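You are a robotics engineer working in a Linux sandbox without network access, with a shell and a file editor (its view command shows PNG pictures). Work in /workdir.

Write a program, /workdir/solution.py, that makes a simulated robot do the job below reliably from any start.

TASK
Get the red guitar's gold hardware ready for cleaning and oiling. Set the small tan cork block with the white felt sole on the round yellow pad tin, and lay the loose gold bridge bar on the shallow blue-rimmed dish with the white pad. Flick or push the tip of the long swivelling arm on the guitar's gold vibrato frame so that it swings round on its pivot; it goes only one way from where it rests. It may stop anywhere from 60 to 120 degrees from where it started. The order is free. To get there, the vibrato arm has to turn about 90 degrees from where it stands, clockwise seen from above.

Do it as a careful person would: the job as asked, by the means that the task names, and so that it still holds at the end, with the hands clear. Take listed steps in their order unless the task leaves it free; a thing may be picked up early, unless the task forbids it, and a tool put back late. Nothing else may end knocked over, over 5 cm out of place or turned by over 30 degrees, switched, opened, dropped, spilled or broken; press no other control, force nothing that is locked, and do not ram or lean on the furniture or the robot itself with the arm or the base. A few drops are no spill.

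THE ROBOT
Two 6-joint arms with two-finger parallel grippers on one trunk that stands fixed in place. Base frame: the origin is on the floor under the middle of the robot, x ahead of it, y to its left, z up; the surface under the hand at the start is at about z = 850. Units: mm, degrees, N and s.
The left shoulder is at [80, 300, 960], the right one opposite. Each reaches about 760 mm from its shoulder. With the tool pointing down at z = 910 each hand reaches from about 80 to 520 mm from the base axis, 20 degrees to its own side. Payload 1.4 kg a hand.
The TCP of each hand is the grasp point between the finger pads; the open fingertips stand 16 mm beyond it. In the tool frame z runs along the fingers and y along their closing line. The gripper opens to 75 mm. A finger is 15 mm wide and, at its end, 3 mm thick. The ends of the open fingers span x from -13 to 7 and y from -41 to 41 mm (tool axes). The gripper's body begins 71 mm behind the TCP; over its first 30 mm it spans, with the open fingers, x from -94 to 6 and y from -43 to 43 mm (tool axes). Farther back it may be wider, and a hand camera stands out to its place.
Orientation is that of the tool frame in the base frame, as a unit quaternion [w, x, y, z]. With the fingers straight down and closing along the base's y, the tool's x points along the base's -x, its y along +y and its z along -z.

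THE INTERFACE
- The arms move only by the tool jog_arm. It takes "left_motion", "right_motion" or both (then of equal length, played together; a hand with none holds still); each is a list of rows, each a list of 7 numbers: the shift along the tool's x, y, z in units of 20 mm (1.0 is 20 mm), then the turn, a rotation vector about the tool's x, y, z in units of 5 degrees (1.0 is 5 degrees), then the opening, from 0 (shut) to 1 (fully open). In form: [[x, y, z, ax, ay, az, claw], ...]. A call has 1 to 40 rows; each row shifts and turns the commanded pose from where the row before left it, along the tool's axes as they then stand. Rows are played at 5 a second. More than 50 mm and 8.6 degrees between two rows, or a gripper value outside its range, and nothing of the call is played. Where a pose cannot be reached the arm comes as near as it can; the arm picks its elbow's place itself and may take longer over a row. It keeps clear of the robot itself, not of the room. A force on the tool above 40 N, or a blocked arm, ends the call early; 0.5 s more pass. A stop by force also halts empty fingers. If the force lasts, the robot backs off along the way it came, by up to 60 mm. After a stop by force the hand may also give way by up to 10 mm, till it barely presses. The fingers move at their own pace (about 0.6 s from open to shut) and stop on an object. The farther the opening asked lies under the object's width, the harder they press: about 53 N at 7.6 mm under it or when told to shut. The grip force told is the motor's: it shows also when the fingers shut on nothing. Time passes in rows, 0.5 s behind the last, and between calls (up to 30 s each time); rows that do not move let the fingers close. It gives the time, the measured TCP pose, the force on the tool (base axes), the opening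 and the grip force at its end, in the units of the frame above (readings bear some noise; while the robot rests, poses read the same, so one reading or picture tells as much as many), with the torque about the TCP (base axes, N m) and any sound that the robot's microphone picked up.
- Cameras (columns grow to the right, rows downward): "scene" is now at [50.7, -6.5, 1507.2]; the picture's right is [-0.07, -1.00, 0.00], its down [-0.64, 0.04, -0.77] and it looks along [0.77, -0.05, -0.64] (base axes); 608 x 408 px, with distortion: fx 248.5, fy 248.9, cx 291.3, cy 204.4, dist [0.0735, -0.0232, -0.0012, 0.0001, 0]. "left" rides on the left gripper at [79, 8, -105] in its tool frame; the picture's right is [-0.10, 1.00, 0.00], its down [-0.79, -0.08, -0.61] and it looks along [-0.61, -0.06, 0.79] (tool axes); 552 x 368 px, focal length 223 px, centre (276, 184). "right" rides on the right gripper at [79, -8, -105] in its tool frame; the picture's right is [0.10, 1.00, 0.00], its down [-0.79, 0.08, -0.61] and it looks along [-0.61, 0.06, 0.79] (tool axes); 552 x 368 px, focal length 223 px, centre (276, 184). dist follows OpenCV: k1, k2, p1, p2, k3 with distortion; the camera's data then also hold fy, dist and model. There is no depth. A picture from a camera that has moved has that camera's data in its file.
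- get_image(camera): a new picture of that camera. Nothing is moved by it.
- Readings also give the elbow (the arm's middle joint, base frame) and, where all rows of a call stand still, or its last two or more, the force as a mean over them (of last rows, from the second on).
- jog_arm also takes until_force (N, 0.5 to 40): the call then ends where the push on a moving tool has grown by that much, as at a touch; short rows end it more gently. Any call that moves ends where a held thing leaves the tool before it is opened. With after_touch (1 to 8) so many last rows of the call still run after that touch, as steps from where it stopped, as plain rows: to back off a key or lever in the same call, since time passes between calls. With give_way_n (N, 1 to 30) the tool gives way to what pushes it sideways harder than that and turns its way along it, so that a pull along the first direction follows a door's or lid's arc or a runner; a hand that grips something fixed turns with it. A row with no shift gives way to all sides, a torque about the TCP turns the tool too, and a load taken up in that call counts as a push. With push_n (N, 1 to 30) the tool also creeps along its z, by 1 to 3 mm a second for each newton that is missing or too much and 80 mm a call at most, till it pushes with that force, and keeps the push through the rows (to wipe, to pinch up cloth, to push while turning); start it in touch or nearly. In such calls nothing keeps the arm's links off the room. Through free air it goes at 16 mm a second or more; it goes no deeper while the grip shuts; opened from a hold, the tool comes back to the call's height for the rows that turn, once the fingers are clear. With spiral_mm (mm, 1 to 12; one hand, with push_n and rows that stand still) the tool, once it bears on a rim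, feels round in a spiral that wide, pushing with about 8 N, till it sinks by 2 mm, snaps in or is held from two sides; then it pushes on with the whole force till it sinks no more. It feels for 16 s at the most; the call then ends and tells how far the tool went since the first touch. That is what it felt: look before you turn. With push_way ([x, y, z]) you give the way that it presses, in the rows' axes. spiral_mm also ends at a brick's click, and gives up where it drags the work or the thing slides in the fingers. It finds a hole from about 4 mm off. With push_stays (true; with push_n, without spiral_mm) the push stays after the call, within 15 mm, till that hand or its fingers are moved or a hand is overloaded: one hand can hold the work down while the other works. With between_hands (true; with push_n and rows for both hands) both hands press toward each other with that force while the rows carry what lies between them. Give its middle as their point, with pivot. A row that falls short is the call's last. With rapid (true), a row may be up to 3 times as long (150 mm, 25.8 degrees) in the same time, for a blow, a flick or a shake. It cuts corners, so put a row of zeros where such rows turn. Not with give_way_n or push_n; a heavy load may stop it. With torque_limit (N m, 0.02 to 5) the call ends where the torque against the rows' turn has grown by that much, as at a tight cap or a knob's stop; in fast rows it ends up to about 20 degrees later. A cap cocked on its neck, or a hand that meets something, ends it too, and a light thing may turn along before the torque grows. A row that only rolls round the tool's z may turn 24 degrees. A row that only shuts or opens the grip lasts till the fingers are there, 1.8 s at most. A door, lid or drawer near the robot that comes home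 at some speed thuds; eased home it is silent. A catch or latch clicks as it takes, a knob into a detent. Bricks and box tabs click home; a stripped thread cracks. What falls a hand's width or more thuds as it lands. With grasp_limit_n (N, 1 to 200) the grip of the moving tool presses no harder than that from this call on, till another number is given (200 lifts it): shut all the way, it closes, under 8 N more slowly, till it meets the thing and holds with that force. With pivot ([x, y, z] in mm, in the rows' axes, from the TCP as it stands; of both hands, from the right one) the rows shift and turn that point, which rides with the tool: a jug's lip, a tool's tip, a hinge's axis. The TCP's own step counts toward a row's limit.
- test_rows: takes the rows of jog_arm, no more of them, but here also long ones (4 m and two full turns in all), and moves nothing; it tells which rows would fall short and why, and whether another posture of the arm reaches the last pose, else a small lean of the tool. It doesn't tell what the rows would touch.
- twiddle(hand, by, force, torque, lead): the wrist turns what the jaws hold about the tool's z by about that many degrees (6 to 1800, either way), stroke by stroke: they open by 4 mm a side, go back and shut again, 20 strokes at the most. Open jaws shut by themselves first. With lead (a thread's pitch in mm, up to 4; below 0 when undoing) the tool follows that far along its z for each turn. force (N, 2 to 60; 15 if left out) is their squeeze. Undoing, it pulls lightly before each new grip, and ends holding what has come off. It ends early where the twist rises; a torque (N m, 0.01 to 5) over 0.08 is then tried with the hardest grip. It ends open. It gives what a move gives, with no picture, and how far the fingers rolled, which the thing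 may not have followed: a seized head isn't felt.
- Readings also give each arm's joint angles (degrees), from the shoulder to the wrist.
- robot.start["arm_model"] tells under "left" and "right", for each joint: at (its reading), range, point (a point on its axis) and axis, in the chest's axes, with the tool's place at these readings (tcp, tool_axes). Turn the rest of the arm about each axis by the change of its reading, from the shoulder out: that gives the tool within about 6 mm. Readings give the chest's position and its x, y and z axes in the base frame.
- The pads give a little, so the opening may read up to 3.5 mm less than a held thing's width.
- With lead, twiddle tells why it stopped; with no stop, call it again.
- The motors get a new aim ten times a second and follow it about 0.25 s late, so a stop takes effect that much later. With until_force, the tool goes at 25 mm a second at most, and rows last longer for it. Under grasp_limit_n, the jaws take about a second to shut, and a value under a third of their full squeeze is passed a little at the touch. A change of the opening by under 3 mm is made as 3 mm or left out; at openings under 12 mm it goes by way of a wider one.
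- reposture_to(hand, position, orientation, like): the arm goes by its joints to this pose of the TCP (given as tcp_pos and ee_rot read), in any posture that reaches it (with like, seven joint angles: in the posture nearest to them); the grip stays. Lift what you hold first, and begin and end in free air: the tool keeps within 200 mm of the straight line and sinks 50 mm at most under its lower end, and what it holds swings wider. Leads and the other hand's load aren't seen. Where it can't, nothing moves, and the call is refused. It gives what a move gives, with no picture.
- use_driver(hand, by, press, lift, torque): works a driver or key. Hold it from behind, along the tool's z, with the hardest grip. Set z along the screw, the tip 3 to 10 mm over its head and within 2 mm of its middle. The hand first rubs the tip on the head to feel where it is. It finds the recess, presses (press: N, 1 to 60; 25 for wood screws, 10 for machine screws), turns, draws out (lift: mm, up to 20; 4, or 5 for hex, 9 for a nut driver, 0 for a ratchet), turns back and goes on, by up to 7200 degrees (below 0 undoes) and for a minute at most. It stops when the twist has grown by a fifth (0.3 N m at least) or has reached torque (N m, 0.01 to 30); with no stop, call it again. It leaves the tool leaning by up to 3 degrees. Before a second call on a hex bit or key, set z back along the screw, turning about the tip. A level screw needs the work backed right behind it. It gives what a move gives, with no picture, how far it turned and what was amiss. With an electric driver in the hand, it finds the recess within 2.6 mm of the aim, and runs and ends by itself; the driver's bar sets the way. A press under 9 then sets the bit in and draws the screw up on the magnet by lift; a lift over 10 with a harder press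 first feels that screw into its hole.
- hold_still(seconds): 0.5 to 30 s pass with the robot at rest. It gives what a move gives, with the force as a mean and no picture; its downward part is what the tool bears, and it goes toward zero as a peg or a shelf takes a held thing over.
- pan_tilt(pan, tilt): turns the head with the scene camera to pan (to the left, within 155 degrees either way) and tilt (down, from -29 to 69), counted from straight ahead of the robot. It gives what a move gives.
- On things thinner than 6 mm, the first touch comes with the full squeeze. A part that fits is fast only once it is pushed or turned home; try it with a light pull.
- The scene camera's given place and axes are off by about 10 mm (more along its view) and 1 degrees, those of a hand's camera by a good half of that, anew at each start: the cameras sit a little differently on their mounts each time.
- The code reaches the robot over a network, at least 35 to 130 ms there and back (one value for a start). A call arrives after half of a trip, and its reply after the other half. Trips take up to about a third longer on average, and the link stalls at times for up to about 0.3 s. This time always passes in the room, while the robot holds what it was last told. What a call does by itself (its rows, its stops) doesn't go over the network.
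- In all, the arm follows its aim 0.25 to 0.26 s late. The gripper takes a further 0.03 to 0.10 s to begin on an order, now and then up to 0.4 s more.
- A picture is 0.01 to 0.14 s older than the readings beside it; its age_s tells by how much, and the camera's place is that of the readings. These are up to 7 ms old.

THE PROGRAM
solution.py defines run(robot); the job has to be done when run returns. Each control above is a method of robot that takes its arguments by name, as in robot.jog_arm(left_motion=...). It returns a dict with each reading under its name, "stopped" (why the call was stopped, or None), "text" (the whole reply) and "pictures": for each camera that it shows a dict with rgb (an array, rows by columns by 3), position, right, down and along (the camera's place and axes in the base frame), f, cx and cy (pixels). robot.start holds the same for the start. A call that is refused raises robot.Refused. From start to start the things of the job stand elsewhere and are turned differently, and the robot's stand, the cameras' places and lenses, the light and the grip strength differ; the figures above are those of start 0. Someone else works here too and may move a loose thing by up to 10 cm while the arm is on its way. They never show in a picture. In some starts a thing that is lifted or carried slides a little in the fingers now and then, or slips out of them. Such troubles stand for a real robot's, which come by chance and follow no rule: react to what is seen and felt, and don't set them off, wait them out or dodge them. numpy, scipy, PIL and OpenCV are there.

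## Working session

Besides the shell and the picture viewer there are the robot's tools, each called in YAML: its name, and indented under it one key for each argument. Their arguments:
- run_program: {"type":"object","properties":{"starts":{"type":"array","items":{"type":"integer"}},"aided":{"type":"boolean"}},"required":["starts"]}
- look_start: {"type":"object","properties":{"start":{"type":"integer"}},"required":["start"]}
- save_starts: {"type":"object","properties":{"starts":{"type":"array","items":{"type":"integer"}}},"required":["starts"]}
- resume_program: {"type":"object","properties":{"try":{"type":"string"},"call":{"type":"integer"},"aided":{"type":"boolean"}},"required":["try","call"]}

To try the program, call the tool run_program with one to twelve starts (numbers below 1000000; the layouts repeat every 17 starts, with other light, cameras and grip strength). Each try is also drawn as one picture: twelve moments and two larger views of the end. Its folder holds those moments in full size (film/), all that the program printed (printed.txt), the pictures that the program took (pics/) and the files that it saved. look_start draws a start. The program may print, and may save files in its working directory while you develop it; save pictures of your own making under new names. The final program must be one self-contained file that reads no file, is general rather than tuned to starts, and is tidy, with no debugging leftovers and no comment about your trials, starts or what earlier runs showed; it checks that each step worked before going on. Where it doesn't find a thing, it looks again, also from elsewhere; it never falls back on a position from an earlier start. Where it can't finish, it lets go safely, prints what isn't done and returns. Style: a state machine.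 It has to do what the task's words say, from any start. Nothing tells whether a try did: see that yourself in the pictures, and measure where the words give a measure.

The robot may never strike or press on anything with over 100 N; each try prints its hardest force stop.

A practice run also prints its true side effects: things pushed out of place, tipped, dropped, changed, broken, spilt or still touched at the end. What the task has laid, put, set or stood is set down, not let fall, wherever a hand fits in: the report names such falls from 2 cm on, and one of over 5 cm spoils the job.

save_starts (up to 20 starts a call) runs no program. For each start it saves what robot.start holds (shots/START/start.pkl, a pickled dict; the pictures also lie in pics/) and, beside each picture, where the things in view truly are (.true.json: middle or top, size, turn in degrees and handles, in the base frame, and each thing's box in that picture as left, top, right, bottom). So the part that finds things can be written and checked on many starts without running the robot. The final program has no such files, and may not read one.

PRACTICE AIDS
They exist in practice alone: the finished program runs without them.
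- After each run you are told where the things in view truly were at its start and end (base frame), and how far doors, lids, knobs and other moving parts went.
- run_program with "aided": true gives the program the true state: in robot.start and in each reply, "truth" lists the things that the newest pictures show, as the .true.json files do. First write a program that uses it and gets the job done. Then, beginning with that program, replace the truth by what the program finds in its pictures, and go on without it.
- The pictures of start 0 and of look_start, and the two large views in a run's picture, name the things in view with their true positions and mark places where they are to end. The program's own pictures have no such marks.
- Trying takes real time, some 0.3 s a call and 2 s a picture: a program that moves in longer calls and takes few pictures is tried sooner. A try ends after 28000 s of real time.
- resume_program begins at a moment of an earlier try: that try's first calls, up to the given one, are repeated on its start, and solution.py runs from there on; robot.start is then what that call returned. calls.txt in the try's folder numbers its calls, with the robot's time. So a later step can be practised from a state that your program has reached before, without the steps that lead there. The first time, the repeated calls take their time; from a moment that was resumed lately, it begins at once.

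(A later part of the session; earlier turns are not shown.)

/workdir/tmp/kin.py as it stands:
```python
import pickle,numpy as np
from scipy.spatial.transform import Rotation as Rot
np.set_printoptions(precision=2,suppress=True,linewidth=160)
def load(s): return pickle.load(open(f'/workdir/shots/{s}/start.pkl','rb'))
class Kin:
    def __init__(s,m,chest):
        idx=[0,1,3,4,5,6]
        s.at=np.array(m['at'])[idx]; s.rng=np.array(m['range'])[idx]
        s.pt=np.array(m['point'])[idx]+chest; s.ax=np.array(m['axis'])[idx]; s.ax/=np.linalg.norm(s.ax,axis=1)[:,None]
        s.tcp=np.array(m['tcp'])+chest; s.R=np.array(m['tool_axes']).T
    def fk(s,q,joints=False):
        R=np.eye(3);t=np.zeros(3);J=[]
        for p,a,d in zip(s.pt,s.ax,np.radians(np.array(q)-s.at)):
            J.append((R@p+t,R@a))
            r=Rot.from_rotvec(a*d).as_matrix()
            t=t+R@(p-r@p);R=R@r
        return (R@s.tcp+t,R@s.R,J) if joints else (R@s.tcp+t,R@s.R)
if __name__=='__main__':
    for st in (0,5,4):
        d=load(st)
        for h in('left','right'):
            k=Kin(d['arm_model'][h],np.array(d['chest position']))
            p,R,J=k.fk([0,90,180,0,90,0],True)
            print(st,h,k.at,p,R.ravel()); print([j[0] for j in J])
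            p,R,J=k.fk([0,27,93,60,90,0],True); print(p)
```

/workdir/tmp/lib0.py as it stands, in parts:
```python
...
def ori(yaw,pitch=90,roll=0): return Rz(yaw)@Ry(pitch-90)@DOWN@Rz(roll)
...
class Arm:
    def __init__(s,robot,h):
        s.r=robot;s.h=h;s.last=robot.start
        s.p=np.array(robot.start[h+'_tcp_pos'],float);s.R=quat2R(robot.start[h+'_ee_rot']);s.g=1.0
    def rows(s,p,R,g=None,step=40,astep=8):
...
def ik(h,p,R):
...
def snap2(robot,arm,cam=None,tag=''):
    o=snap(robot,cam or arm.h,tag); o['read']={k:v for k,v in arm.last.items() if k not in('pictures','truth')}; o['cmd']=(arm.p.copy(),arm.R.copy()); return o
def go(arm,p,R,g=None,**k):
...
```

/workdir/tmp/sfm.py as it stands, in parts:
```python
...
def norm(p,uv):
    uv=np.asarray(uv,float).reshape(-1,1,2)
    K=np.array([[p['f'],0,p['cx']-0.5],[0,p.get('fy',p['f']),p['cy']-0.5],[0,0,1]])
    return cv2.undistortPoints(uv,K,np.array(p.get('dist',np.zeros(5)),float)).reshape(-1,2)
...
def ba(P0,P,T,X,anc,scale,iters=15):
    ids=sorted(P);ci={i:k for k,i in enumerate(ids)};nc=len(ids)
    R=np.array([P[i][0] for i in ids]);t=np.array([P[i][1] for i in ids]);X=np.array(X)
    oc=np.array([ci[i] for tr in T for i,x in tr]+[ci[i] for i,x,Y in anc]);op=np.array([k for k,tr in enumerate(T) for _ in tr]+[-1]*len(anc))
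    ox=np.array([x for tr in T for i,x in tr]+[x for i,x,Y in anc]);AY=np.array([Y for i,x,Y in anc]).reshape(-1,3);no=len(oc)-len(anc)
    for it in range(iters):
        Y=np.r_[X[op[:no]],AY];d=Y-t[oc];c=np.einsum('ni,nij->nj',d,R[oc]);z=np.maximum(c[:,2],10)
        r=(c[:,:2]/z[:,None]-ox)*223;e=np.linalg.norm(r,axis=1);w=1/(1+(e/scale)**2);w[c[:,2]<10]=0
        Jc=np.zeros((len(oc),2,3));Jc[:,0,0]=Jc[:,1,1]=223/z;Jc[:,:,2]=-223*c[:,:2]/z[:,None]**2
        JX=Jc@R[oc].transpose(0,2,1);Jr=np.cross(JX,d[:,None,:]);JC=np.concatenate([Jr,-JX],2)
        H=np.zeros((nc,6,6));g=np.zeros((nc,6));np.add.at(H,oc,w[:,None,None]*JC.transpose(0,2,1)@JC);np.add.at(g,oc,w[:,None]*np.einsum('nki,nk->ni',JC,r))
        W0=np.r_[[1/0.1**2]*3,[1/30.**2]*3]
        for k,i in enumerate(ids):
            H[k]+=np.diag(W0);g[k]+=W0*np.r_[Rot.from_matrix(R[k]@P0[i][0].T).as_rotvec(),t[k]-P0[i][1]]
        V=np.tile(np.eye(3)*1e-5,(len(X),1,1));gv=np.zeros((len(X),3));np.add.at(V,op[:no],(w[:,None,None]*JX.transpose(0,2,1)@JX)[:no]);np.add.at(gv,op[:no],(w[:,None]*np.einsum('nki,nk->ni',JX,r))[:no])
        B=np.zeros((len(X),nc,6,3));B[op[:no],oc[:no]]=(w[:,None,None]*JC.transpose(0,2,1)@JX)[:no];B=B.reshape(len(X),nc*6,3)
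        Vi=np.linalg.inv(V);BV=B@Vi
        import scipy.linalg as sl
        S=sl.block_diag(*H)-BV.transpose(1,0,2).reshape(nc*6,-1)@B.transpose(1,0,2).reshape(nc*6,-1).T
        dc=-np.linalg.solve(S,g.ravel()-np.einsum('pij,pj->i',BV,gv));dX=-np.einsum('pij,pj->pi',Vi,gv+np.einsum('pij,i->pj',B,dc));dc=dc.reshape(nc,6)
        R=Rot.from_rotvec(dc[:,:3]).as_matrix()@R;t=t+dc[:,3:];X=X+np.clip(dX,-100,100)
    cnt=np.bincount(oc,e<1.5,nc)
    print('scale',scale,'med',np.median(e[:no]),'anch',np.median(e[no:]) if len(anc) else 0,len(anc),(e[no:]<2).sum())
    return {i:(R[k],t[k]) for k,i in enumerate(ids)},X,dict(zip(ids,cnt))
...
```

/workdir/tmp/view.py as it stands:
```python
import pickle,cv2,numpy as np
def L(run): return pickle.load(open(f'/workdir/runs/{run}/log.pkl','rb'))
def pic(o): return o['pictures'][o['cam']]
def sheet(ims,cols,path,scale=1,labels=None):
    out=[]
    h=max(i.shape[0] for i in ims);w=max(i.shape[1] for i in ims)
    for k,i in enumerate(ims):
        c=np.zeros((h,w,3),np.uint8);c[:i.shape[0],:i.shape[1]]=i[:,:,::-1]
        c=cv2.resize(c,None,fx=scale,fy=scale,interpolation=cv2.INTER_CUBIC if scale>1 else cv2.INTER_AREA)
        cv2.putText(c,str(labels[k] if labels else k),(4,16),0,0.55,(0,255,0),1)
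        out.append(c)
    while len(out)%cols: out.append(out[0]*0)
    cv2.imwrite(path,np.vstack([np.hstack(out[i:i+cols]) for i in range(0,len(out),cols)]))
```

View /workdir/tmp/a.png

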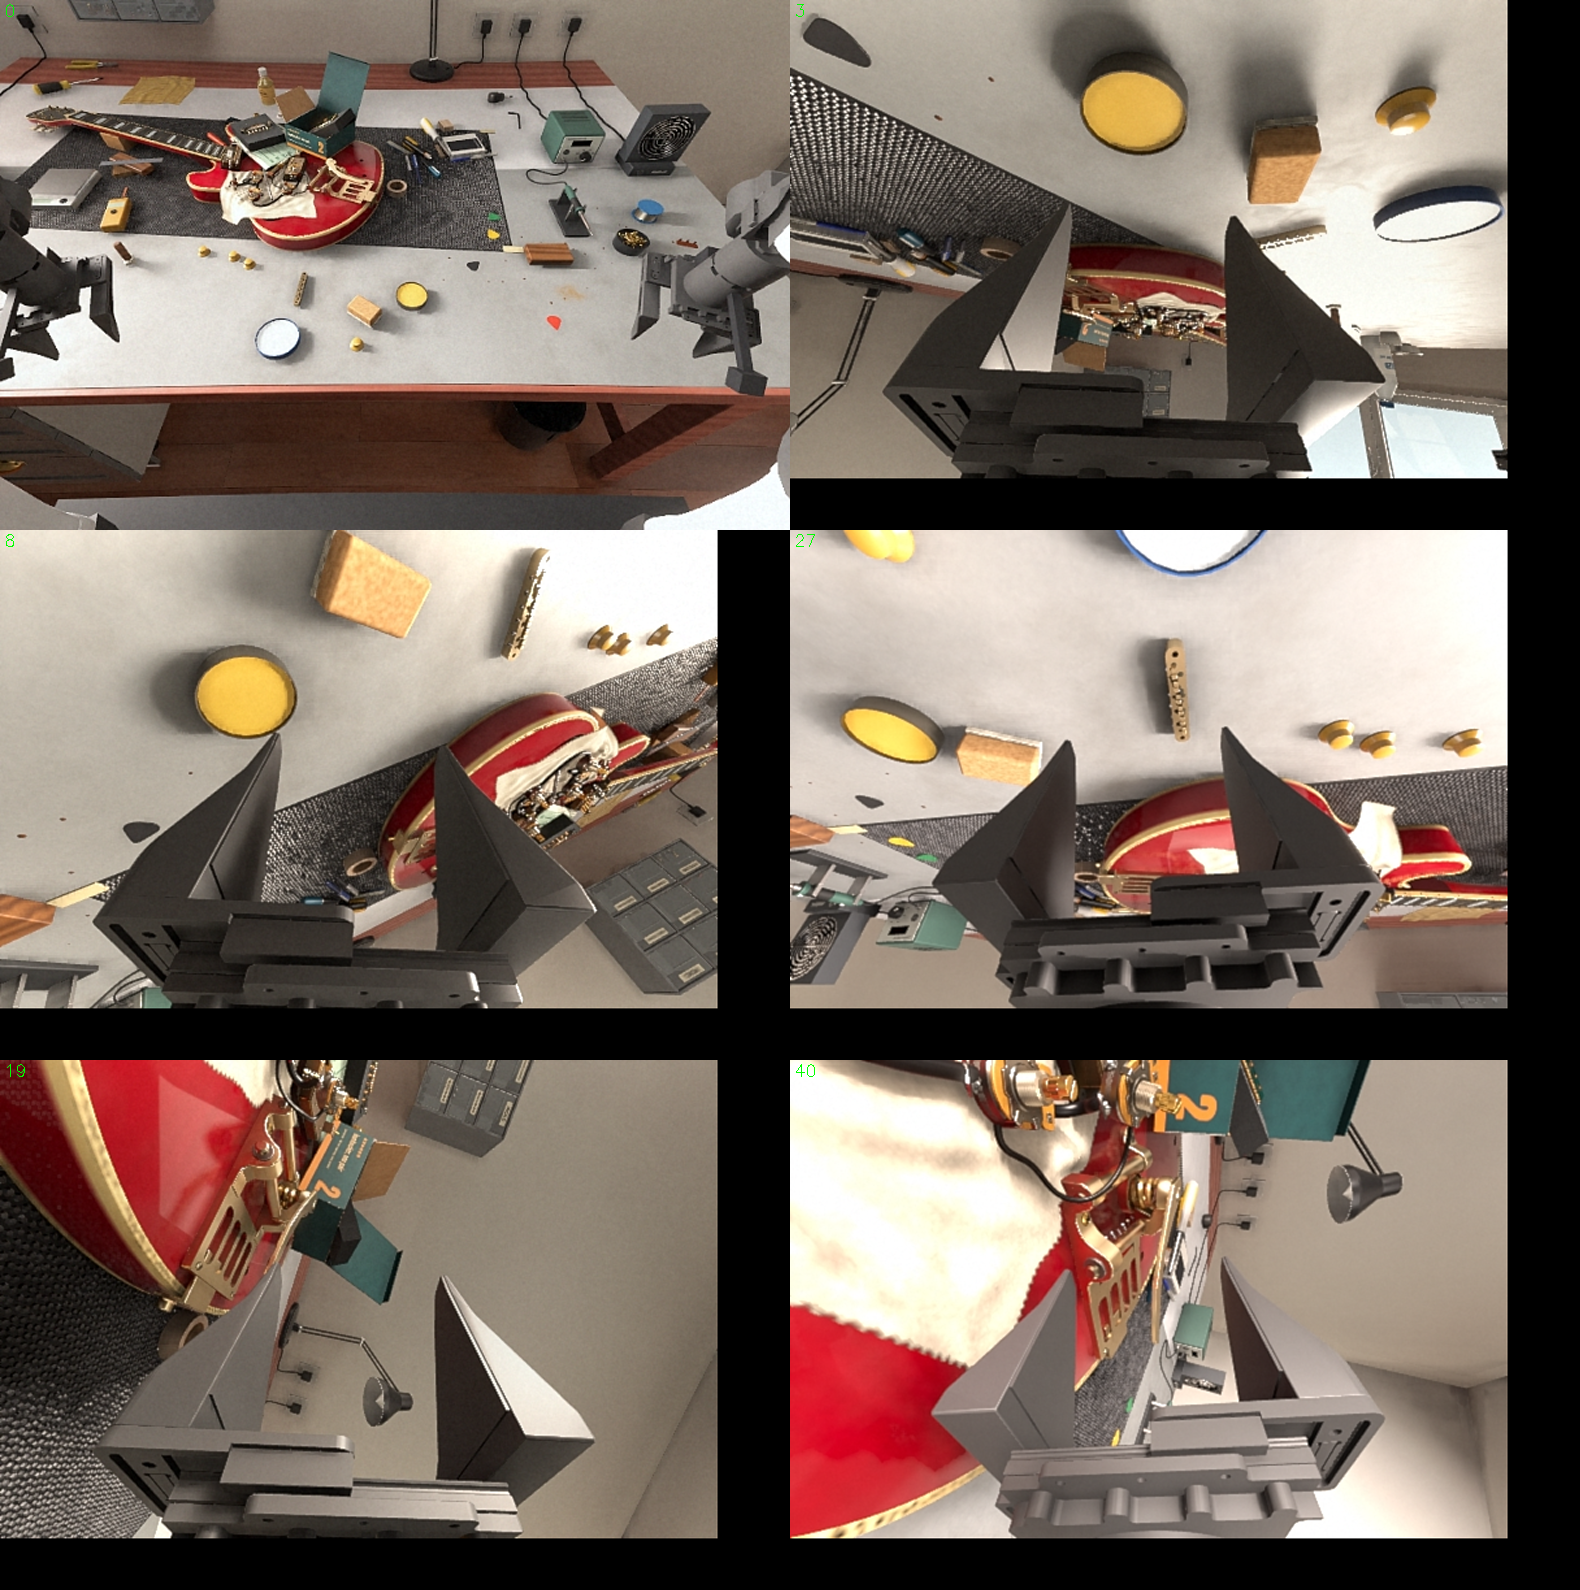

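```bash
mkdir -p /workdir/src; cd /workdir/src
cat > 10_geom.py <<'E'
"""Set the cork block on the pad tin, lay the bridge bar on the dish, swing the vibrato arm.

The arms' readings are some degrees off, so the program first calibrates both arms and all
cameras against each other from a few pictures. It then finds each thing by fitting its
shape to the pictures, and a state machine picks, places, pushes and checks.

Units are mm and degrees. A pose is a 4x4 matrix in the base frame.
"""
import itertools
from dataclasses import dataclass

import cv2
import numpy as np
from scipy.spatial.transform import Rotation

HANDS = ("left", "right")
SIDE = {"left": 1.0, "right": -1.0}
TABLE_Z = 850.0
UP = np.array([0.0, 0.0, 1.0])


# ---------------------------------------------------------------------------- poses

def shift(x=0.0, y=0.0, z=0.0):
    pose = np.eye(4)
    pose[:3, 3] = x, y, z
    return pose


def turn(axis, angle):
    """Rotation about the x (0), y (1) or z (2) axis."""
    i, j = (axis + 1) % 3, (axis + 2) % 3
    c, s = np.cos(np.radians(angle)), np.sin(np.radians(angle))
    pose = np.eye(4)
    pose[i, i], pose[i, j], pose[j, i], pose[j, j] = c, -s, s, c
    return pose


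def pose_from(step):
    """The pose of a shift and a rotation vector, six numbers."""
    pose = shift(*step[:3])
    pose[:3, :3] = Rotation.from_rotvec(np.radians(step[3:])).as_matrix()
    return pose


def step_between(a, b):
    """Shift and rotation vector that lead from pose a to pose b, in the axes of a."""
    step = np.linalg.solve(a, b)
    return np.r_[step[:3, 3], np.degrees(Rotation.from_matrix(step[:3, :3]).as_rotvec())]


def apply(pose, points):
    return np.asarray(points, float) @ pose[:3, :3].T + pose[:3, 3]


def heading(vector):
    return np.degrees(np.arctan2(vector[1], vector[0]))


def wrap(angle):
    return (angle + 180.0) % 360.0 - 180.0


def ramp(value, low, high):
    return np.clip((value - low) / (high - low), 0.0, 1.0)


def box(xs, ys, zs):
    return np.array(list(itertools.product(xs, ys, zs)), float)


# ---------------------------------------------------------------------------- arm geometry
# Joints: swivel, shoulder, elbow (0 is straight), wrist pitch, wrist yaw, roll.

UPPER_ARM, FOREARM, WRIST_LINK, SHOULDER_LINK = 264.0, 252.3, 74.0, 20.0
TOOL_OFFSET = shift(43.7, 0.0, 166.6)
JOINT_AXES = (2, 1, 1, 1, 2, 0)
JOINT_LINKS = (SHOULDER_LINK, UPPER_ARM, FOREARM, WRIST_LINK, 0.0, 0.0)
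JOINT_LOW = np.array([-100.0, -170.0, 12.0, -70.0, -80.0, -114.0])
JOINT_HIGH = np.array([100.0, 20.0, 150.0, 98.0, 80.0, 114.0])
FINGERTIP = 16.0
FULL_OPENING = 75.0


def arm_base(hand):
    return np.array([60.0, 300.0 * SIDE[hand], 960.0])


def joint_frames(hand, joints):
    """The frame of each joint, then the tool's pose."""
    frames, frame = [], shift(*arm_base(hand))
    for axis, link, angle in zip(JOINT_AXES, JOINT_LINKS, joints):
        frame = frame @ turn(axis, angle)
        frames.append(frame)
        frame = frame @ shift(link)
    return frames + [frame @ turn(1, 90.0) @ TOOL_OFFSET]


def forward(hand, joints):
    return joint_frames(hand, joints)[-1]


def inverse(hand, pose):
    """Joints for a tool pose; the elbow comes out straight where it is beyond reach."""
    wrist = apply(pose, -TOOL_OFFSET[:3, 3]) - arm_base(hand)
    swivel = heading(wrist)
    x_axis, _, z_axis = (turn(2, -swivel) @ pose)[:3, :3].T
    pitch = np.arctan2(-z_axis[2], z_axis[0])
    unrolled = np.array([-np.sin(pitch), 0.0, -np.cos(pitch)])
    roll = np.arctan2(x_axis @ np.cross(z_axis, unrolled), x_axis @ unrolled)
    out = np.hypot(wrist[0], wrist[1]) - SHOULDER_LINK - WRIST_LINK * np.cos(pitch)
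    up = wrist[2] + WRIST_LINK * np.sin(pitch)
    cosine = (out ** 2 + up ** 2 - UPPER_ARM ** 2 - FOREARM ** 2) / (2 * UPPER_ARM * FOREARM)
    elbow = np.arccos(np.clip(cosine, -1.0, 1.0))
    shoulder = -np.arctan2(up, out) - np.arctan2(FOREARM * np.sin(elbow),
                                                 UPPER_ARM + FOREARM * np.cos(elbow))
    yaw = np.arcsin(np.clip(z_axis[1], -1.0, 1.0))
    return np.r_[swivel, np.degrees([shoulder, elbow, pitch - shoulder - elbow, yaw, roll])]


def joint_margin(joints):
    """Degrees left to the nearest joint limit."""
    return min((joints - JOINT_LOW).min(), (JOINT_HIGH - joints).min())


def aimed(position, direction, pitch, roll=0.0):
    """A tool pose that points along a compass direction, pitched down from the level."""
    return shift(*position) @ turn(2, direction) @ turn(1, pitch + 90.0) @ turn(2, roll)


def gripper_hulls(opening):
    """Convex parts that enclose the gripper, in the tool frame."""
    hulls = [box((-94, 8), (-50, 50), (-115, -68))]
    for side in (-1.0, 1.0):
        inner = opening / 2
        hulls.append(np.r_[box((-5, 7), (inner, inner + 3), (FINGERTIP,)),
                           box((-80, 7), (inner, inner + 24), (-72, -52))] * (1, side, 1))
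    return hulls
E
cat > 20_calib.py <<'E'


# ---------------------------------------------------------------------------- cameras

class View:
    """One picture. Its pose is the corrected one, set by the calibration."""

    def __init__(self, camera, picture, opening=None):
        self.camera, self.opening = camera, opening
        self.rgb = np.ascontiguousarray(picture["rgb"][..., :3], np.uint8)
        self.shape = self.rgb.shape[:2]
        self.focal = np.array([picture["f"], picture.get("fy") or picture["f"]], float)
        self.centre = np.array([picture["cx"], picture["cy"]], float) - 0.5
        dist = picture.get("dist")
        self.dist = np.zeros(5) if dist is None else np.array(dist, float)
        axes = np.array([picture["right"], picture["down"], picture["along"]], float).T
        self.told = shift(*picture["position"])
        self.told[:3, :3] = Rotation.from_matrix(axes).as_matrix()
        self.pose = self.told
        self.joints = self.tool = None
        self.play = np.zeros(6)
        self.clear = np.ones(self.shape, bool)

    def project(self, points):
        """Pixels of points in the base frame; those behind the camera land far outside."""
        local = (np.asarray(points, float) - self.pose[:3, 3]) @ self.pose[:3, :3]
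        x, y = np.moveaxis(local[..., :2] / np.maximum(local[..., 2:], 1e-3), -1, 0)
        k1, k2, p1, p2, k3 = self.dist
        x, y = np.clip(x, -8.0, 8.0), np.clip(y, -8.0, 8.0)
        r2 = np.minimum(x * x + y * y, 2.5)
        gain = 1 + r2 * (k1 + r2 * (k2 + r2 * k3))
        bent = np.stack([x * gain + 2 * p1 * x * y + p2 * (r2 + 2 * x * x),
                         y * gain + 2 * p2 * x * y + p1 * (r2 + 2 * y * y)], -1)
        return bent * self.focal + self.centre

    def rays(self, pixels):
        """Undistorted image-plane coordinates of pixels."""
        matrix = np.eye(3)
        matrix[[0, 1], [0, 1]], matrix[:2, 2] = self.focal, self.centre
        return cv2.undistortPoints(pixels.reshape(-1, 1, 2), matrix, self.dist).reshape(-1, 2)

    def hide(self, hulls, margin):
        """Mark the pixels that convex bodies cover as telling nothing."""
        covered = np.zeros(self.shape, np.uint8)
        for hull in hulls:
            outline = cv2.convexHull(self.project(hull).round().astype(np.int32))
            cv2.fillConvexPoly(covered, outline, 1)
            cv2.polylines(covered, [outline], True, 1, 2 * margin)
        self.clear = self.clear & (covered == 0)


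class Calibration:
    """How arms and cameras differ from their readings, found by bundle adjustment.

    Each camera has 6 joint offsets, 4 joint compliances under gravity and 6 mount errors;
    each picture adds a little play in the joints.
    """

    HAND_MEAN = np.r_[np.zeros(6), 0.15, 0.4, 1.1, 0.2, np.zeros(6)]
    HAND_SPREAD = np.r_[[0.7] * 3, [2.5] * 3, 0.06, 0.15, 0.4, 0.15, [3.5] * 3, [0.6] * 3]
    HEAD_SPREAD = np.r_[[1e-3] * 10, 8.0, 8.0, 14.0, [0.8] * 3]
    PLAY_SPREAD = np.array([0.15, 0.06, 0.06, 0.08, 0.08, 0.08])
    CAMERAS = HANDS + ("scene",)

    def __init__(self, start):
        self.mount = {hand: np.linalg.solve(read_pose(start, hand),
                                            View(hand, start["pictures"][hand]).told)
                      for hand in HANDS}
        self.errors = {camera: self.HAND_MEAN.copy() for camera in self.CAMERAS}
        self.views, self.features, self.links = [], [], []

    @staticmethod
    def deflection(hand, joints, errors):
        """What the true joints have more than the read ones."""
        frames = joint_frames(hand, joints)
        places = [frame[:3, 3] for frame in frames]
        masses = [(1.0, (places[1] + places[2]) / 2), (1.0, (places[2] + places[3]) / 2),
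                  (1.2, apply(frames[-1], (-44.0, 0.0, -150.0)))]
        result = errors[:6].copy()
        for j in range(1, 5):
            lever = sum(mass * (place - places[j]) for mass, place in masses[min(j - 1, 2):])
            axis = frames[j][:3, JOINT_AXES[j]]
            result[j] += errors[5 + j] * (lever[0] * axis[1] - lever[1] * axis[0]) / 300.0
        return result

    def true_pose(self, hand, read):
        joints = inverse(hand, read)
        bent = joints + self.deflection(hand, joints, self.errors[hand])
        return forward(hand, bent) @ np.linalg.solve(forward(hand, joints), read)

    def joints_for(self, hand, pose):
        """The read joints at which the tool truly has this pose."""
        joints = inverse(hand, pose)
        return joints - self.deflection(hand, joints, self.errors[hand])

    def _camera_pose(self, view, errors):
        pose = view.told @ pose_from(errors[10:])
        if view.joints is None:
            return pose
        bent = view.joints + view.play + self.deflection(view.camera, view.joints, errors)
        return forward(view.camera, bent) @ np.linalg.solve(forward(view.camera, view.joints), pose)

    def correct(self, view):
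        """Give a view its true pose, and mask the gripper in it."""
        errors = self.errors[view.camera]
        if view.camera in HANDS:
            view.joints = inverse(view.camera, view.told @ np.linalg.inv(self.mount[view.camera]))
        view.pose = self._camera_pose(view, errors)
        if view.camera in HANDS:
            view.tool = view.pose @ np.linalg.inv(self.mount[view.camera] @ pose_from(errors[10:]))
            view.clear = np.ones(view.shape, bool)
            view.hide([apply(view.tool, hull) for hull in gripper_hulls(view.opening)], 5)
        return view

    def add(self, view):
        """Match a view's features with those of the views added before."""
        grey = cv2.resize(cv2.cvtColor(view.rgb, cv2.COLOR_RGB2GRAY), None, fx=2, fy=2,
                          interpolation=cv2.INTER_CUBIC)
        mask = cv2.erode(view.clear.astype(np.uint8), np.ones((11, 11), np.uint8))
        sift = cv2.SIFT_create(2500, contrastThreshold=0.02)
        keys, marks = sift.detectAndCompute(grey, cv2.resize(mask, grey.shape[::-1]))
        if len(keys) < 20:
            return
        rays = view.rays((np.array([key.pt for key in keys]) - 0.75) / 2)
        marks = np.sqrt(marks / marks.sum(1, keepdims=True))
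        for index, (other_rays, other_marks) in enumerate(self.features):
            likeness = marks @ other_marks.T
            partner = likeness.argmax(1)
            second, best = np.partition(likeness, -2, 1)[:, -2:].T
            mutual = likeness.argmax(0)[partner] == np.arange(len(partner))
            own = np.flatnonzero(mutual & (1 - best < 0.6 * (1 - second)))
            if len(own) < 10:
                continue
            _, agree = cv2.findEssentialMat(rays[own], other_rays[partner[own]], np.eye(3),
                                            cv2.RANSAC, 0.999, 1.0 / view.focal[0])
            if agree is not None and agree.sum() >= 10:
                self.links += [((len(self.views), k), (index, partner[k]))
                               for k in own[agree.ravel() > 0]]
        self.views.append(view)
        self.features.append((rays, marks))

    def _sightings(self):
        """Point number, view number and ray of all features seen in three or more views."""
        parent = {}

        def root(node):
            while parent.setdefault(node, node) != node:
                node = parent[node]
            return node

        for a, b in self.links:
            parent[root(a)] = root(b)
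        groups = {}
        for node in parent:
            groups.setdefault(root(node), []).append(node)
        tracks = [g for g in groups.values() if len({v for v, _ in g}) == len(g) >= 3]
        table = np.array([(p, v, *self.features[v][0][k])
                          for p, track in enumerate(tracks) for v, k in track]).reshape(-1, 4)
        return table[:, 0].astype(int), table[:, 1].astype(int), table[:, 2:]

    def _triangulate(self, point, seen_in, ray):
        poses = np.array([view.pose for view in self.views])[seen_in]
        way = np.einsum("nij,nj->ni", poses[:, :3, :3], np.c_[ray, np.ones(len(ray))])
        way /= np.linalg.norm(way, axis=1, keepdims=True)
        across = np.eye(3) - way[:, :, None] * way[:, None, :]
        normal = np.tile(1e-9 * np.eye(3), (point.max() + 1, 1, 1))
        target = np.zeros((len(normal), 3, 1))
        np.add.at(normal, point, across)
        np.add.at(target, point, across @ poses[:, :3, 3:])
        return np.linalg.solve(normal, target)[..., 0]

    def _pose_slopes(self):
        """How each view's pose changes with the camera errors and with the play."""
        count = len(self.views)
        slopes = np.zeros((count, 6, 48 + 6 * count))
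        for i, view in enumerate(self.views):
            errors, first = self.errors[view.camera], 16 * self.CAMERAS.index(view.camera)
            slope = np.array([step_between(view.pose, self._camera_pose(view, errors + nudge))
                              for nudge in 1e-3 * np.eye(16)]).T / 1e-3
            slopes[i, :, first:first + 16] = slope
            slopes[i, :, 48 + 6 * i:54 + 6 * i] = slope[:, :6]
        return slopes.reshape(6 * count, -1)

    def _improve(self, sightings, points, slopes, tolerance):
        """One Gauss-Newton step; returns the moved points and each sighting's miss in pixels."""
        point, seen_in, ray = sightings
        count = len(self.views)
        poses = np.array([view.pose for view in self.views])[seen_in]
        focal = np.array([view.focal[0] for view in self.views])[seen_in, None]
        local = np.einsum("ni,nij->nj", points[point] - poses[:, :3, 3], poses[:, :3, :3])
        depth = np.maximum(local[:, 2:], 30.0)
        miss = (local[:, :2] / depth - ray) * focal
        size = np.where(local[:, 2] > 30.0, np.linalg.norm(miss, axis=1), np.inf)
        weight = (1 / (1 + (size / tolerance) ** 2) / max(tolerance, 0.7) ** 2)[:, None, None]
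        by_local = np.concatenate([np.tile(np.eye(2), (len(ray), 1, 1)),
                                   -(local[:, :2] / depth)[..., None]], 2) * (focal / depth)[..., None]
        by_point = by_local @ poses[:, :3, :3].transpose(0, 2, 1)
        by_pose = np.concatenate([-by_local, np.radians(np.cross(by_local, local[:, None]))], 2)
        pose_t, point_t = weight * by_pose.transpose(0, 2, 1), weight * by_point.transpose(0, 2, 1)

        pose_block, pose_pull = np.zeros((count, count, 6, 6)), np.zeros((count, 6, 1))
        point_block = np.tile(1e-5 * np.eye(3), (len(points), 1, 1))
        point_pull, coupling = np.zeros((len(points), 3, 1)), np.zeros((len(points), count, 6, 3))
        np.add.at(pose_block, (seen_in, seen_in), pose_t @ by_pose)
        np.add.at(pose_pull, seen_in, pose_t @ miss[..., None])
        np.add.at(point_block, point, point_t @ by_point)
        np.add.at(point_pull, point, point_t @ miss[..., None])
        coupling[point, seen_in] = pose_t @ by_point
        coupling = coupling.reshape(len(points), 6 * count, 3)
        point_inverse = np.linalg.inv(point_block)
        relayed = coupling @ point_inverse
        normal = (pose_block.transpose(0, 2, 1, 3).reshape(6 * count, -1)
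                  - np.tensordot(relayed, coupling, ((0, 2), (0, 2))))
        pull = pose_pull.ravel() - (relayed @ point_pull).sum(0).ravel()

        offset = np.concatenate([self.errors[camera] - self.HAND_MEAN for camera in self.CAMERAS]
                                + [view.play for view in self.views])
        spread = np.concatenate(
            [self.HAND_SPREAD, self.HAND_SPREAD, self.HEAD_SPREAD]
            + [self.PLAY_SPREAD * max(1.0, np.linalg.norm(view.play / self.PLAY_SPREAD) / 3)
               for view in self.views])
        change = -np.linalg.solve(slopes.T @ normal @ slopes + np.diag(spread ** -2),
                                  slopes.T @ pull + offset / spread ** 2)
        for i, camera in enumerate(self.CAMERAS):
            self.errors[camera] += change[16 * i:16 * i + 16]
        for view, play in zip(self.views, change[48:].reshape(-1, 6)):
            view.play = view.play + play
            view.pose = self._camera_pose(view, self.errors[view.camera])
        moved = point_inverse @ (point_pull + (slopes @ change @ coupling)[..., None])
        return points - np.clip(moved[..., 0], -100.0, 100.0), size

    def solve(self):
        """Adjust to all views; returns how many features each of them agrees on."""
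        sightings = self._sightings()
        if len(sightings[0]) < 50:
            return np.zeros(len(self.views))
        for tolerance in (12.0, 6.0, 3.0, 1.5, 0.8, 0.6):
            points, slopes = self._triangulate(*sightings), self._pose_slopes()
            for _ in range(10):
                points, miss = self._improve(sightings, points, slopes, tolerance)
        for view in self.views:
            self.correct(view)
        return np.bincount(sightings[1], miss < 1.0, len(self.views))


def read_pose(reply, hand):
    w, x, y, z = reply[hand + "_ee_rot"]
    pose = shift(*reply[hand + "_tcp_pos"])
    pose[:3, :3] = Rotation.from_quat([x, y, z, w]).as_matrix()
    return pose
E
cat > /workdir/tmp/build.py <<'E'
import glob,sys
parts=sorted(glob.glob('/workdir/src/[0-9]*.py'))
src=''.join(open(p).read() for p in parts)
open('/workdir/tmp/sol.py','w').write(src)
if len(sys.argv)>1:
    for a in sys.argv[1:]:
        if a!='final': src+='\n\n'+open(f'/workdir/tmp/{a}.py').read()
    open('/workdir/solution.py','w').write(src)
E
cat > /workdir/tmp/t_cal.py <<'E'
import sol,time,pickle,sys,numpy as np
from sol import *
from view import L,pic,sheet
from kin import load
np.set_printoptions(precision=1,suppress=True,linewidth=170)
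def calib(run,sel=None):
    l=L(run);P=pickle.load(open(f'../runs/{run}/sfm.pkl','rb'))[0]
    st=load(int(run.split('start')[1]));C=Calibration(st)
    rng=np.random.default_rng(sel)
    idx=[0]
    for h in HANDS:
        a=[i for i,o in enumerate(l) if o['cam']==h and o['tag']!='vib'];b=[i for i,o in enumerate(l) if o['cam']==h and o['tag']=='vib']
        idx+=list(rng.choice(a,6,False))+(list(rng.choice(b,min(2,len(b)),False)) if b else [])
    t=time.time()
    for i in idx: C.add(C.correct(View(l[i]['cam'],pic(l[i]),75)))
    t1=time.time();cnt=C.solve();t2=time.time()
    print(run,'t %.1f %.1f'%(t1-t,t2-t1),cnt.astype(int))
    for h in C.CAMERAS:
        E=[]
        for i,o in enumerate(l):
            if o['cam']!=h: continue
            v=C.correct(View(h,pic(o),75));T=np.eye(4);T[:3,:3],T[:3,3]=P[i]
            X=v.tool[:3,3] if h!='scene' else np.array([780,50,944.])
            E.append(X-apply(T@np.linalg.inv(v.pose),X))
        E=np.array(E);print('  ',h[0],'med',np.median(E,0),'mad',np.median(abs(E-np.median(E,0)),0)*1.48,C.errors[h][[0,1,2,3,4,5,10,11,12,13,14,15]])
    return C
if __name__=='__main__':
  for run in ('004_start7','006_start0','006_start3','006_start8'):
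    for s in (0,1): C=calib(run,s)
E
cd /workdir/tmp; python3 build.py; python3 - <<'E'
from sol import *
import lib0
q=np.array([12,-50,60,40,10,30.]);T=forward('left',q);print(inverse('left',T),lib0.ik('left',T[:3,3],T[:3,:3]))
print(np.abs(aimed([0,0,0],20,70,30)[:3,:3]-lib0.ori(20,70,30)).max())
E
python3 t_cal.py
```

```text
[ 12. -50.  60.  40.  10.  30.] [ 12.   40.   73.8  26.2 100.   30. ]
2.220446049250313e-16
004_start7 t 6.1 0.6 [33  0 13 11  4  2  0 14 13  0  9 23  9 11 19 45 47]
   l med [-9.   0.4 -1.5] mad [3.1 2.  1.3] [-0.4 -0.2  0.1  0.9  0.2  0.  -0.5 -3.1  1.8 -0.1  0.2  0.2]
   r med [-12.   -2.1  -0.2] mad [1.1 2.5 1. ] [-0.2 -0.4 -0.4  3.  -0.3  0.6  1.6 -1.4  2.4  0.5 -0.1 -0.2]
   s med [-18.5  -2.6   6.6] mad [0.5 0.1 0.4] [ 0.   0.   0.   0.   0.   0.   0.3  5.1 -2.5 -1.  -0.5 -0.2]
004_start7 t 6.3 0.6 [20  9  5 20 12  4  3 29 12  5  5  6 15 12  4 20 11]
   l med [-9.3 -1.  -1.5] mad [1.2 1.2 0.8] [-0.2 -0.3 -0.3  1.9 -0.3 -0.2 -1.9 -3.5  4.8 -0.   0.2  0.3]
   r med [-12.1  -2.2  -2.5] mad [1.  3.2 1.2] [-0.2  0.2 -0.2  2.5 -0.4  0.5  1.6 -1.3 -0.3  0.3 -0.1 -0.2]
   s med [-12.1  -4.4  -2.1] mad [0.5 0.1 0.5] [ 0.   0.   0.   0.   0.   0.  -0.3  6.8  8.  -1.  -0.3 -0.2]
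006_start0 t 7.1 0.6 [22 31 22 26 49 68 16 47 50  0  5  3  5  9 13 43 39]
   l med [ 0.4  5.4 -8.1] mad [0.9 1.4 1.1] [ 0.2 -0.2 -0.   0.2  1.5 -0.5  0.8  2.9 -5.9  0.5 -0.1 -0.2]
   r med [  1.2   3.  -10.2] mad [1.9 1.6 3.2] [ 0.1  0.   0.3 -1.4  0.5 -2.9 -3.6  0.5 -5.5 -0.2  0.2  0.3]
   s med [-8.6  2.9 -5.2] mad [0.7 0.9 1.9] [ 0.   0.   0.   0.   0.   0.   1.1  3.1  7.7 -1.3  0.7  0.5]
006_start0 t 8.3 0.6 [10 36 21 19 38 11 39 14  6 14  6  2 12  9 14  9 10]
   l med [ -1.8   1.2 -10.1] mad [1.2 1.1 0.9] [-0.2 -0.2  0.1  0.2  1.4 -1.1  0.1  2.8 -6.2  0.7 -0.3 -0.3]
   r med [-1.7 -3.7 -8.5] mad [1.5 1.4 1.3] [-0.5 -0.3  0.3 -0.2  1.3 -3.4 -6.1  2.6 -6.8 -0.1  0.1  0.3]
   s med [ -4.5  -0.9 -10.8] mad [1.  0.8 0.2] [-0.  -0.  -0.  -0.  -0.  -0.   2.1  4.8 14.5 -1.3  1.   0.1]
006_start3 t 7.4 0.6 [ 9 28 18 16 29 32 24 11 20 28 55 37 18 15 15 57 45]
   l med [-13.   11.9  -4.3] mad [3.1 4.  3.6] [ 1.9  0.2 -0.3  3.8 -1.   0.5  2.4  3.5 -4.4  0.3 -0.  -0.2]
   r med [-5.2 11.7 -7.9] mad [1.2 3.8 2.5] [ 1.4 -0.5  0.4 -1.6  0.3  1.2 -0.5 -2.3  2.4 -0.2 -0.1  0. ]
   s med [-13.1  15.6  -8.4] mad [0.8 3.5 1.4] [ 0.   0.   0.   0.   0.   0.   0.3  7.5  2.7 -1.7 -0.4 -0.7]
006_start3 t 6.6 0.6 [19 21  8 12 33 24 27  1  5  0  2 11 10 21 10 25 16]
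   l med [-12.4   5.9  -3. ] mad [3.1 2.  0.9] [ 1.5 -0.4 -0.3  4.  -1.2  0.2  1.6  1.5  0.4  0.6  0.1 -0.1]
   r med [-5.7  8.7 -2.8] mad [0.9 2.6 2.6] [ 1.1 -0.6  0.2 -1.2  0.2  1.2  1.  -0.6  0.4 -0.2 -0.1 -0. ]
   s med [ -4.6  13.1 -10.4] mad [2.2 2.3 0. ] [-0.  -0.  -0.  -0.  -0.  -0.   3.7  5.5 10.3 -1.5 -0.4 -1. ]
006_start8 t 6.7 0.6 [13  9 20 12 19 20  5  1 19 31 38  5  9 25 28 23  7]
   l med [ 6.5 -9.6 -5.7] mad [2.6 2.6 1.6] [-0.8 -0.5 -0.1 -3.1 -0.6 -2.8  3.7  2.5  6.6  0.1 -0.1 -0.5]
   r med [-1.  -9.5 -2.6] mad [2.8 2.9 0.7] [-1.8 -0.  -0.1  0.6  1.8  0.2 -3.3 -2.9 -7.2  0.2 -0.3  0.1]
   s med [  2.6 -11.7  -8.3] mad [0.1 3.8 0.7] [ -0.   -0.   -0.   -0.   -0.   -0.    4.  -10.1  -5.5   0.3   0.7   0.6]
006_start8 t 5.9 0.6 [ 7 16 11  8 30 25 13 20 20  0 44 10 41 24 36 24 14]
   l med [ 5.8 -5.9 -1.5] mad [1.8 2.6 1.6] [-0.3 -0.6 -0.4 -2.7 -1.2 -2.6  5.7  4.8  5.  -0.   0.  -0.6]
   r med [-1.1 -8.3  2. ] mad [1.2 4.8 1.5] [-1.5 -0.1 -0.6  1.2  1.9  0.2 -1.9  0.4 -6.5  0.1 -0.4 -0.1]
   s med [  3.1  -5.3 -14.2] mad [0.6 3.7 0.6] [-0.  -0.  -0.  -0.  -0.  -0.   1.8 -5.3 -0.4  0.4  0.5  0.3]
```

```bash
cd /workdir/tmp; cat > t2.py <<'E'
from t_cal import *
import cv2
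l=L('006_start3');P=pickle.load(open('../runs/006_start3/sfm.pkl','rb'))[0];C=Calibration(load(3))
ims=[]
for i in (3,8,27,32,0):
    v=C.correct(View(l[i]['cam'],pic(l[i]),75))
    X,Y=np.meshgrid(np.arange(900,300,-1.),np.arange(450,-350,-1.),indexing='ij')
    uv=v.project(np.stack([X,Y,X*0+850],-1)).astype(np.float32)
    g=cv2.remap(cv2.cvtColor(v.rgb,cv2.COLOR_RGB2GRAY),uv,None,cv2.INTER_CUBIC).astype(np.float32)
    m=cv2.remap(v.clear.astype(np.uint8),uv,None,cv2.INTER_NEAREST)
    g=np.log(g+10);h=cv2.GaussianBlur(g,(0,0),1.5)-cv2.GaussianBlur(g,(0,0),10)
    ims.append(np.repeat((np.clip(128+h*1500,0,255)*m).astype(np.uint8)[...,None],3,2))
v=C.correct(View('left',pic(l[27]),75));im=v.rgb.copy();im[~v.clear]=im[~v.clear]//2+[0,80,0];ims.append(im)
sheet(ims,2,'a.png',0.9)
E
python3 t2.py
```

```text
(no output)
```

View /workdir/tmp/a.png

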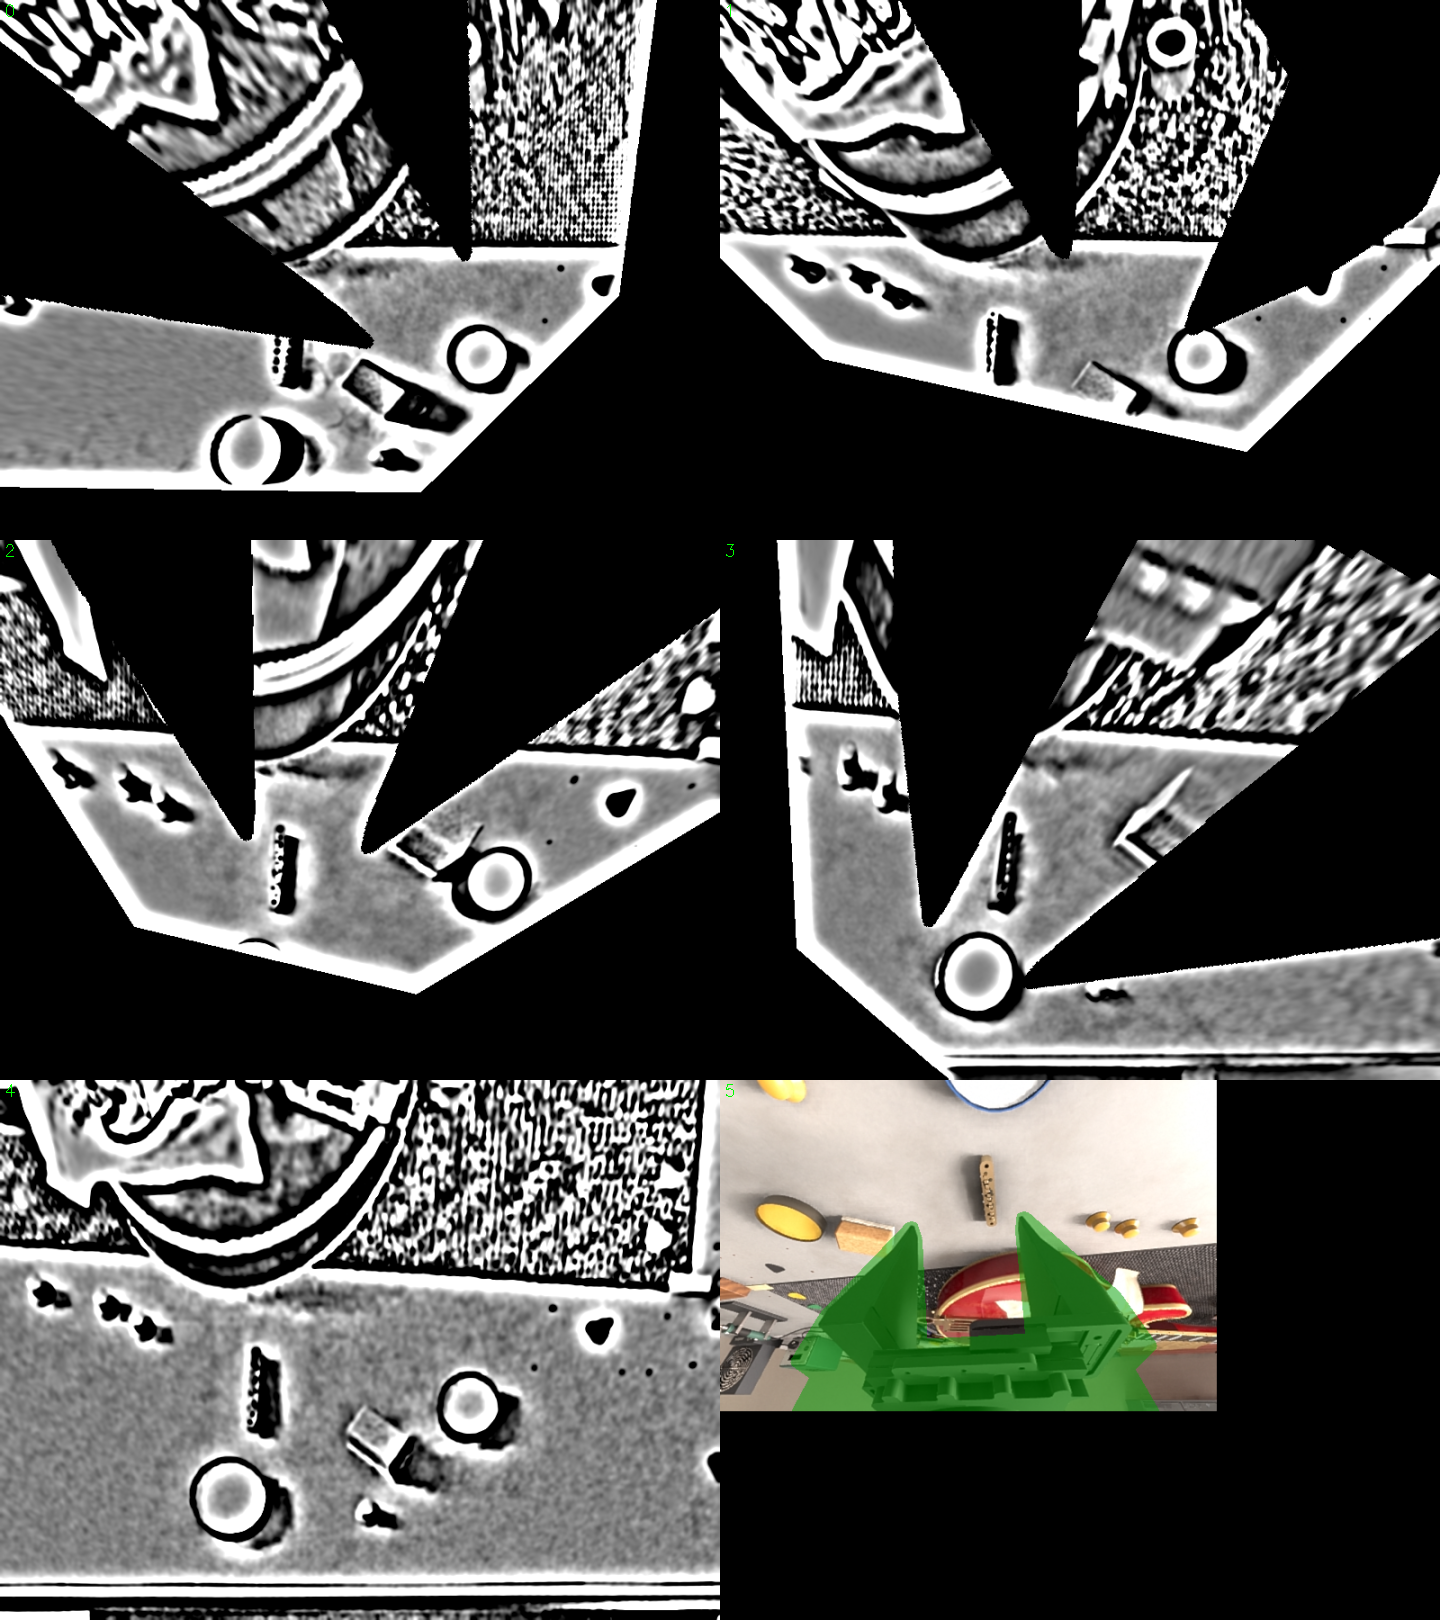

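```bash
cd /workdir/tmp; cat > t2.py <<'E'
from t_cal import *
import cv2
ims=[]
for s in (0,1,2,3,4,5):
  st=load(s);C=Calibration(st)
  for h in HANDS:
    v=C.correct(View(h,st['pictures'][h],75))
    im=cv2.resize(v.rgb[135:215,180:370],None,fx=4,fy=4,interpolation=cv2.INTER_CUBIC)
    for sg in (-1,1):
        for p in v.project(apply(v.tool,box((-5,7),(37.5*sg,40.5*sg),(16,)))):
            cv2.circle(im,(int((p[0]-180+.5)*4),int((p[1]-135+.5)*4)),2,(255,0,0),-1)
    ims.append(im)
sheet(ims[:10],2,'a.png',1)
E
python3 t2.py
```

```text
(no output)
```

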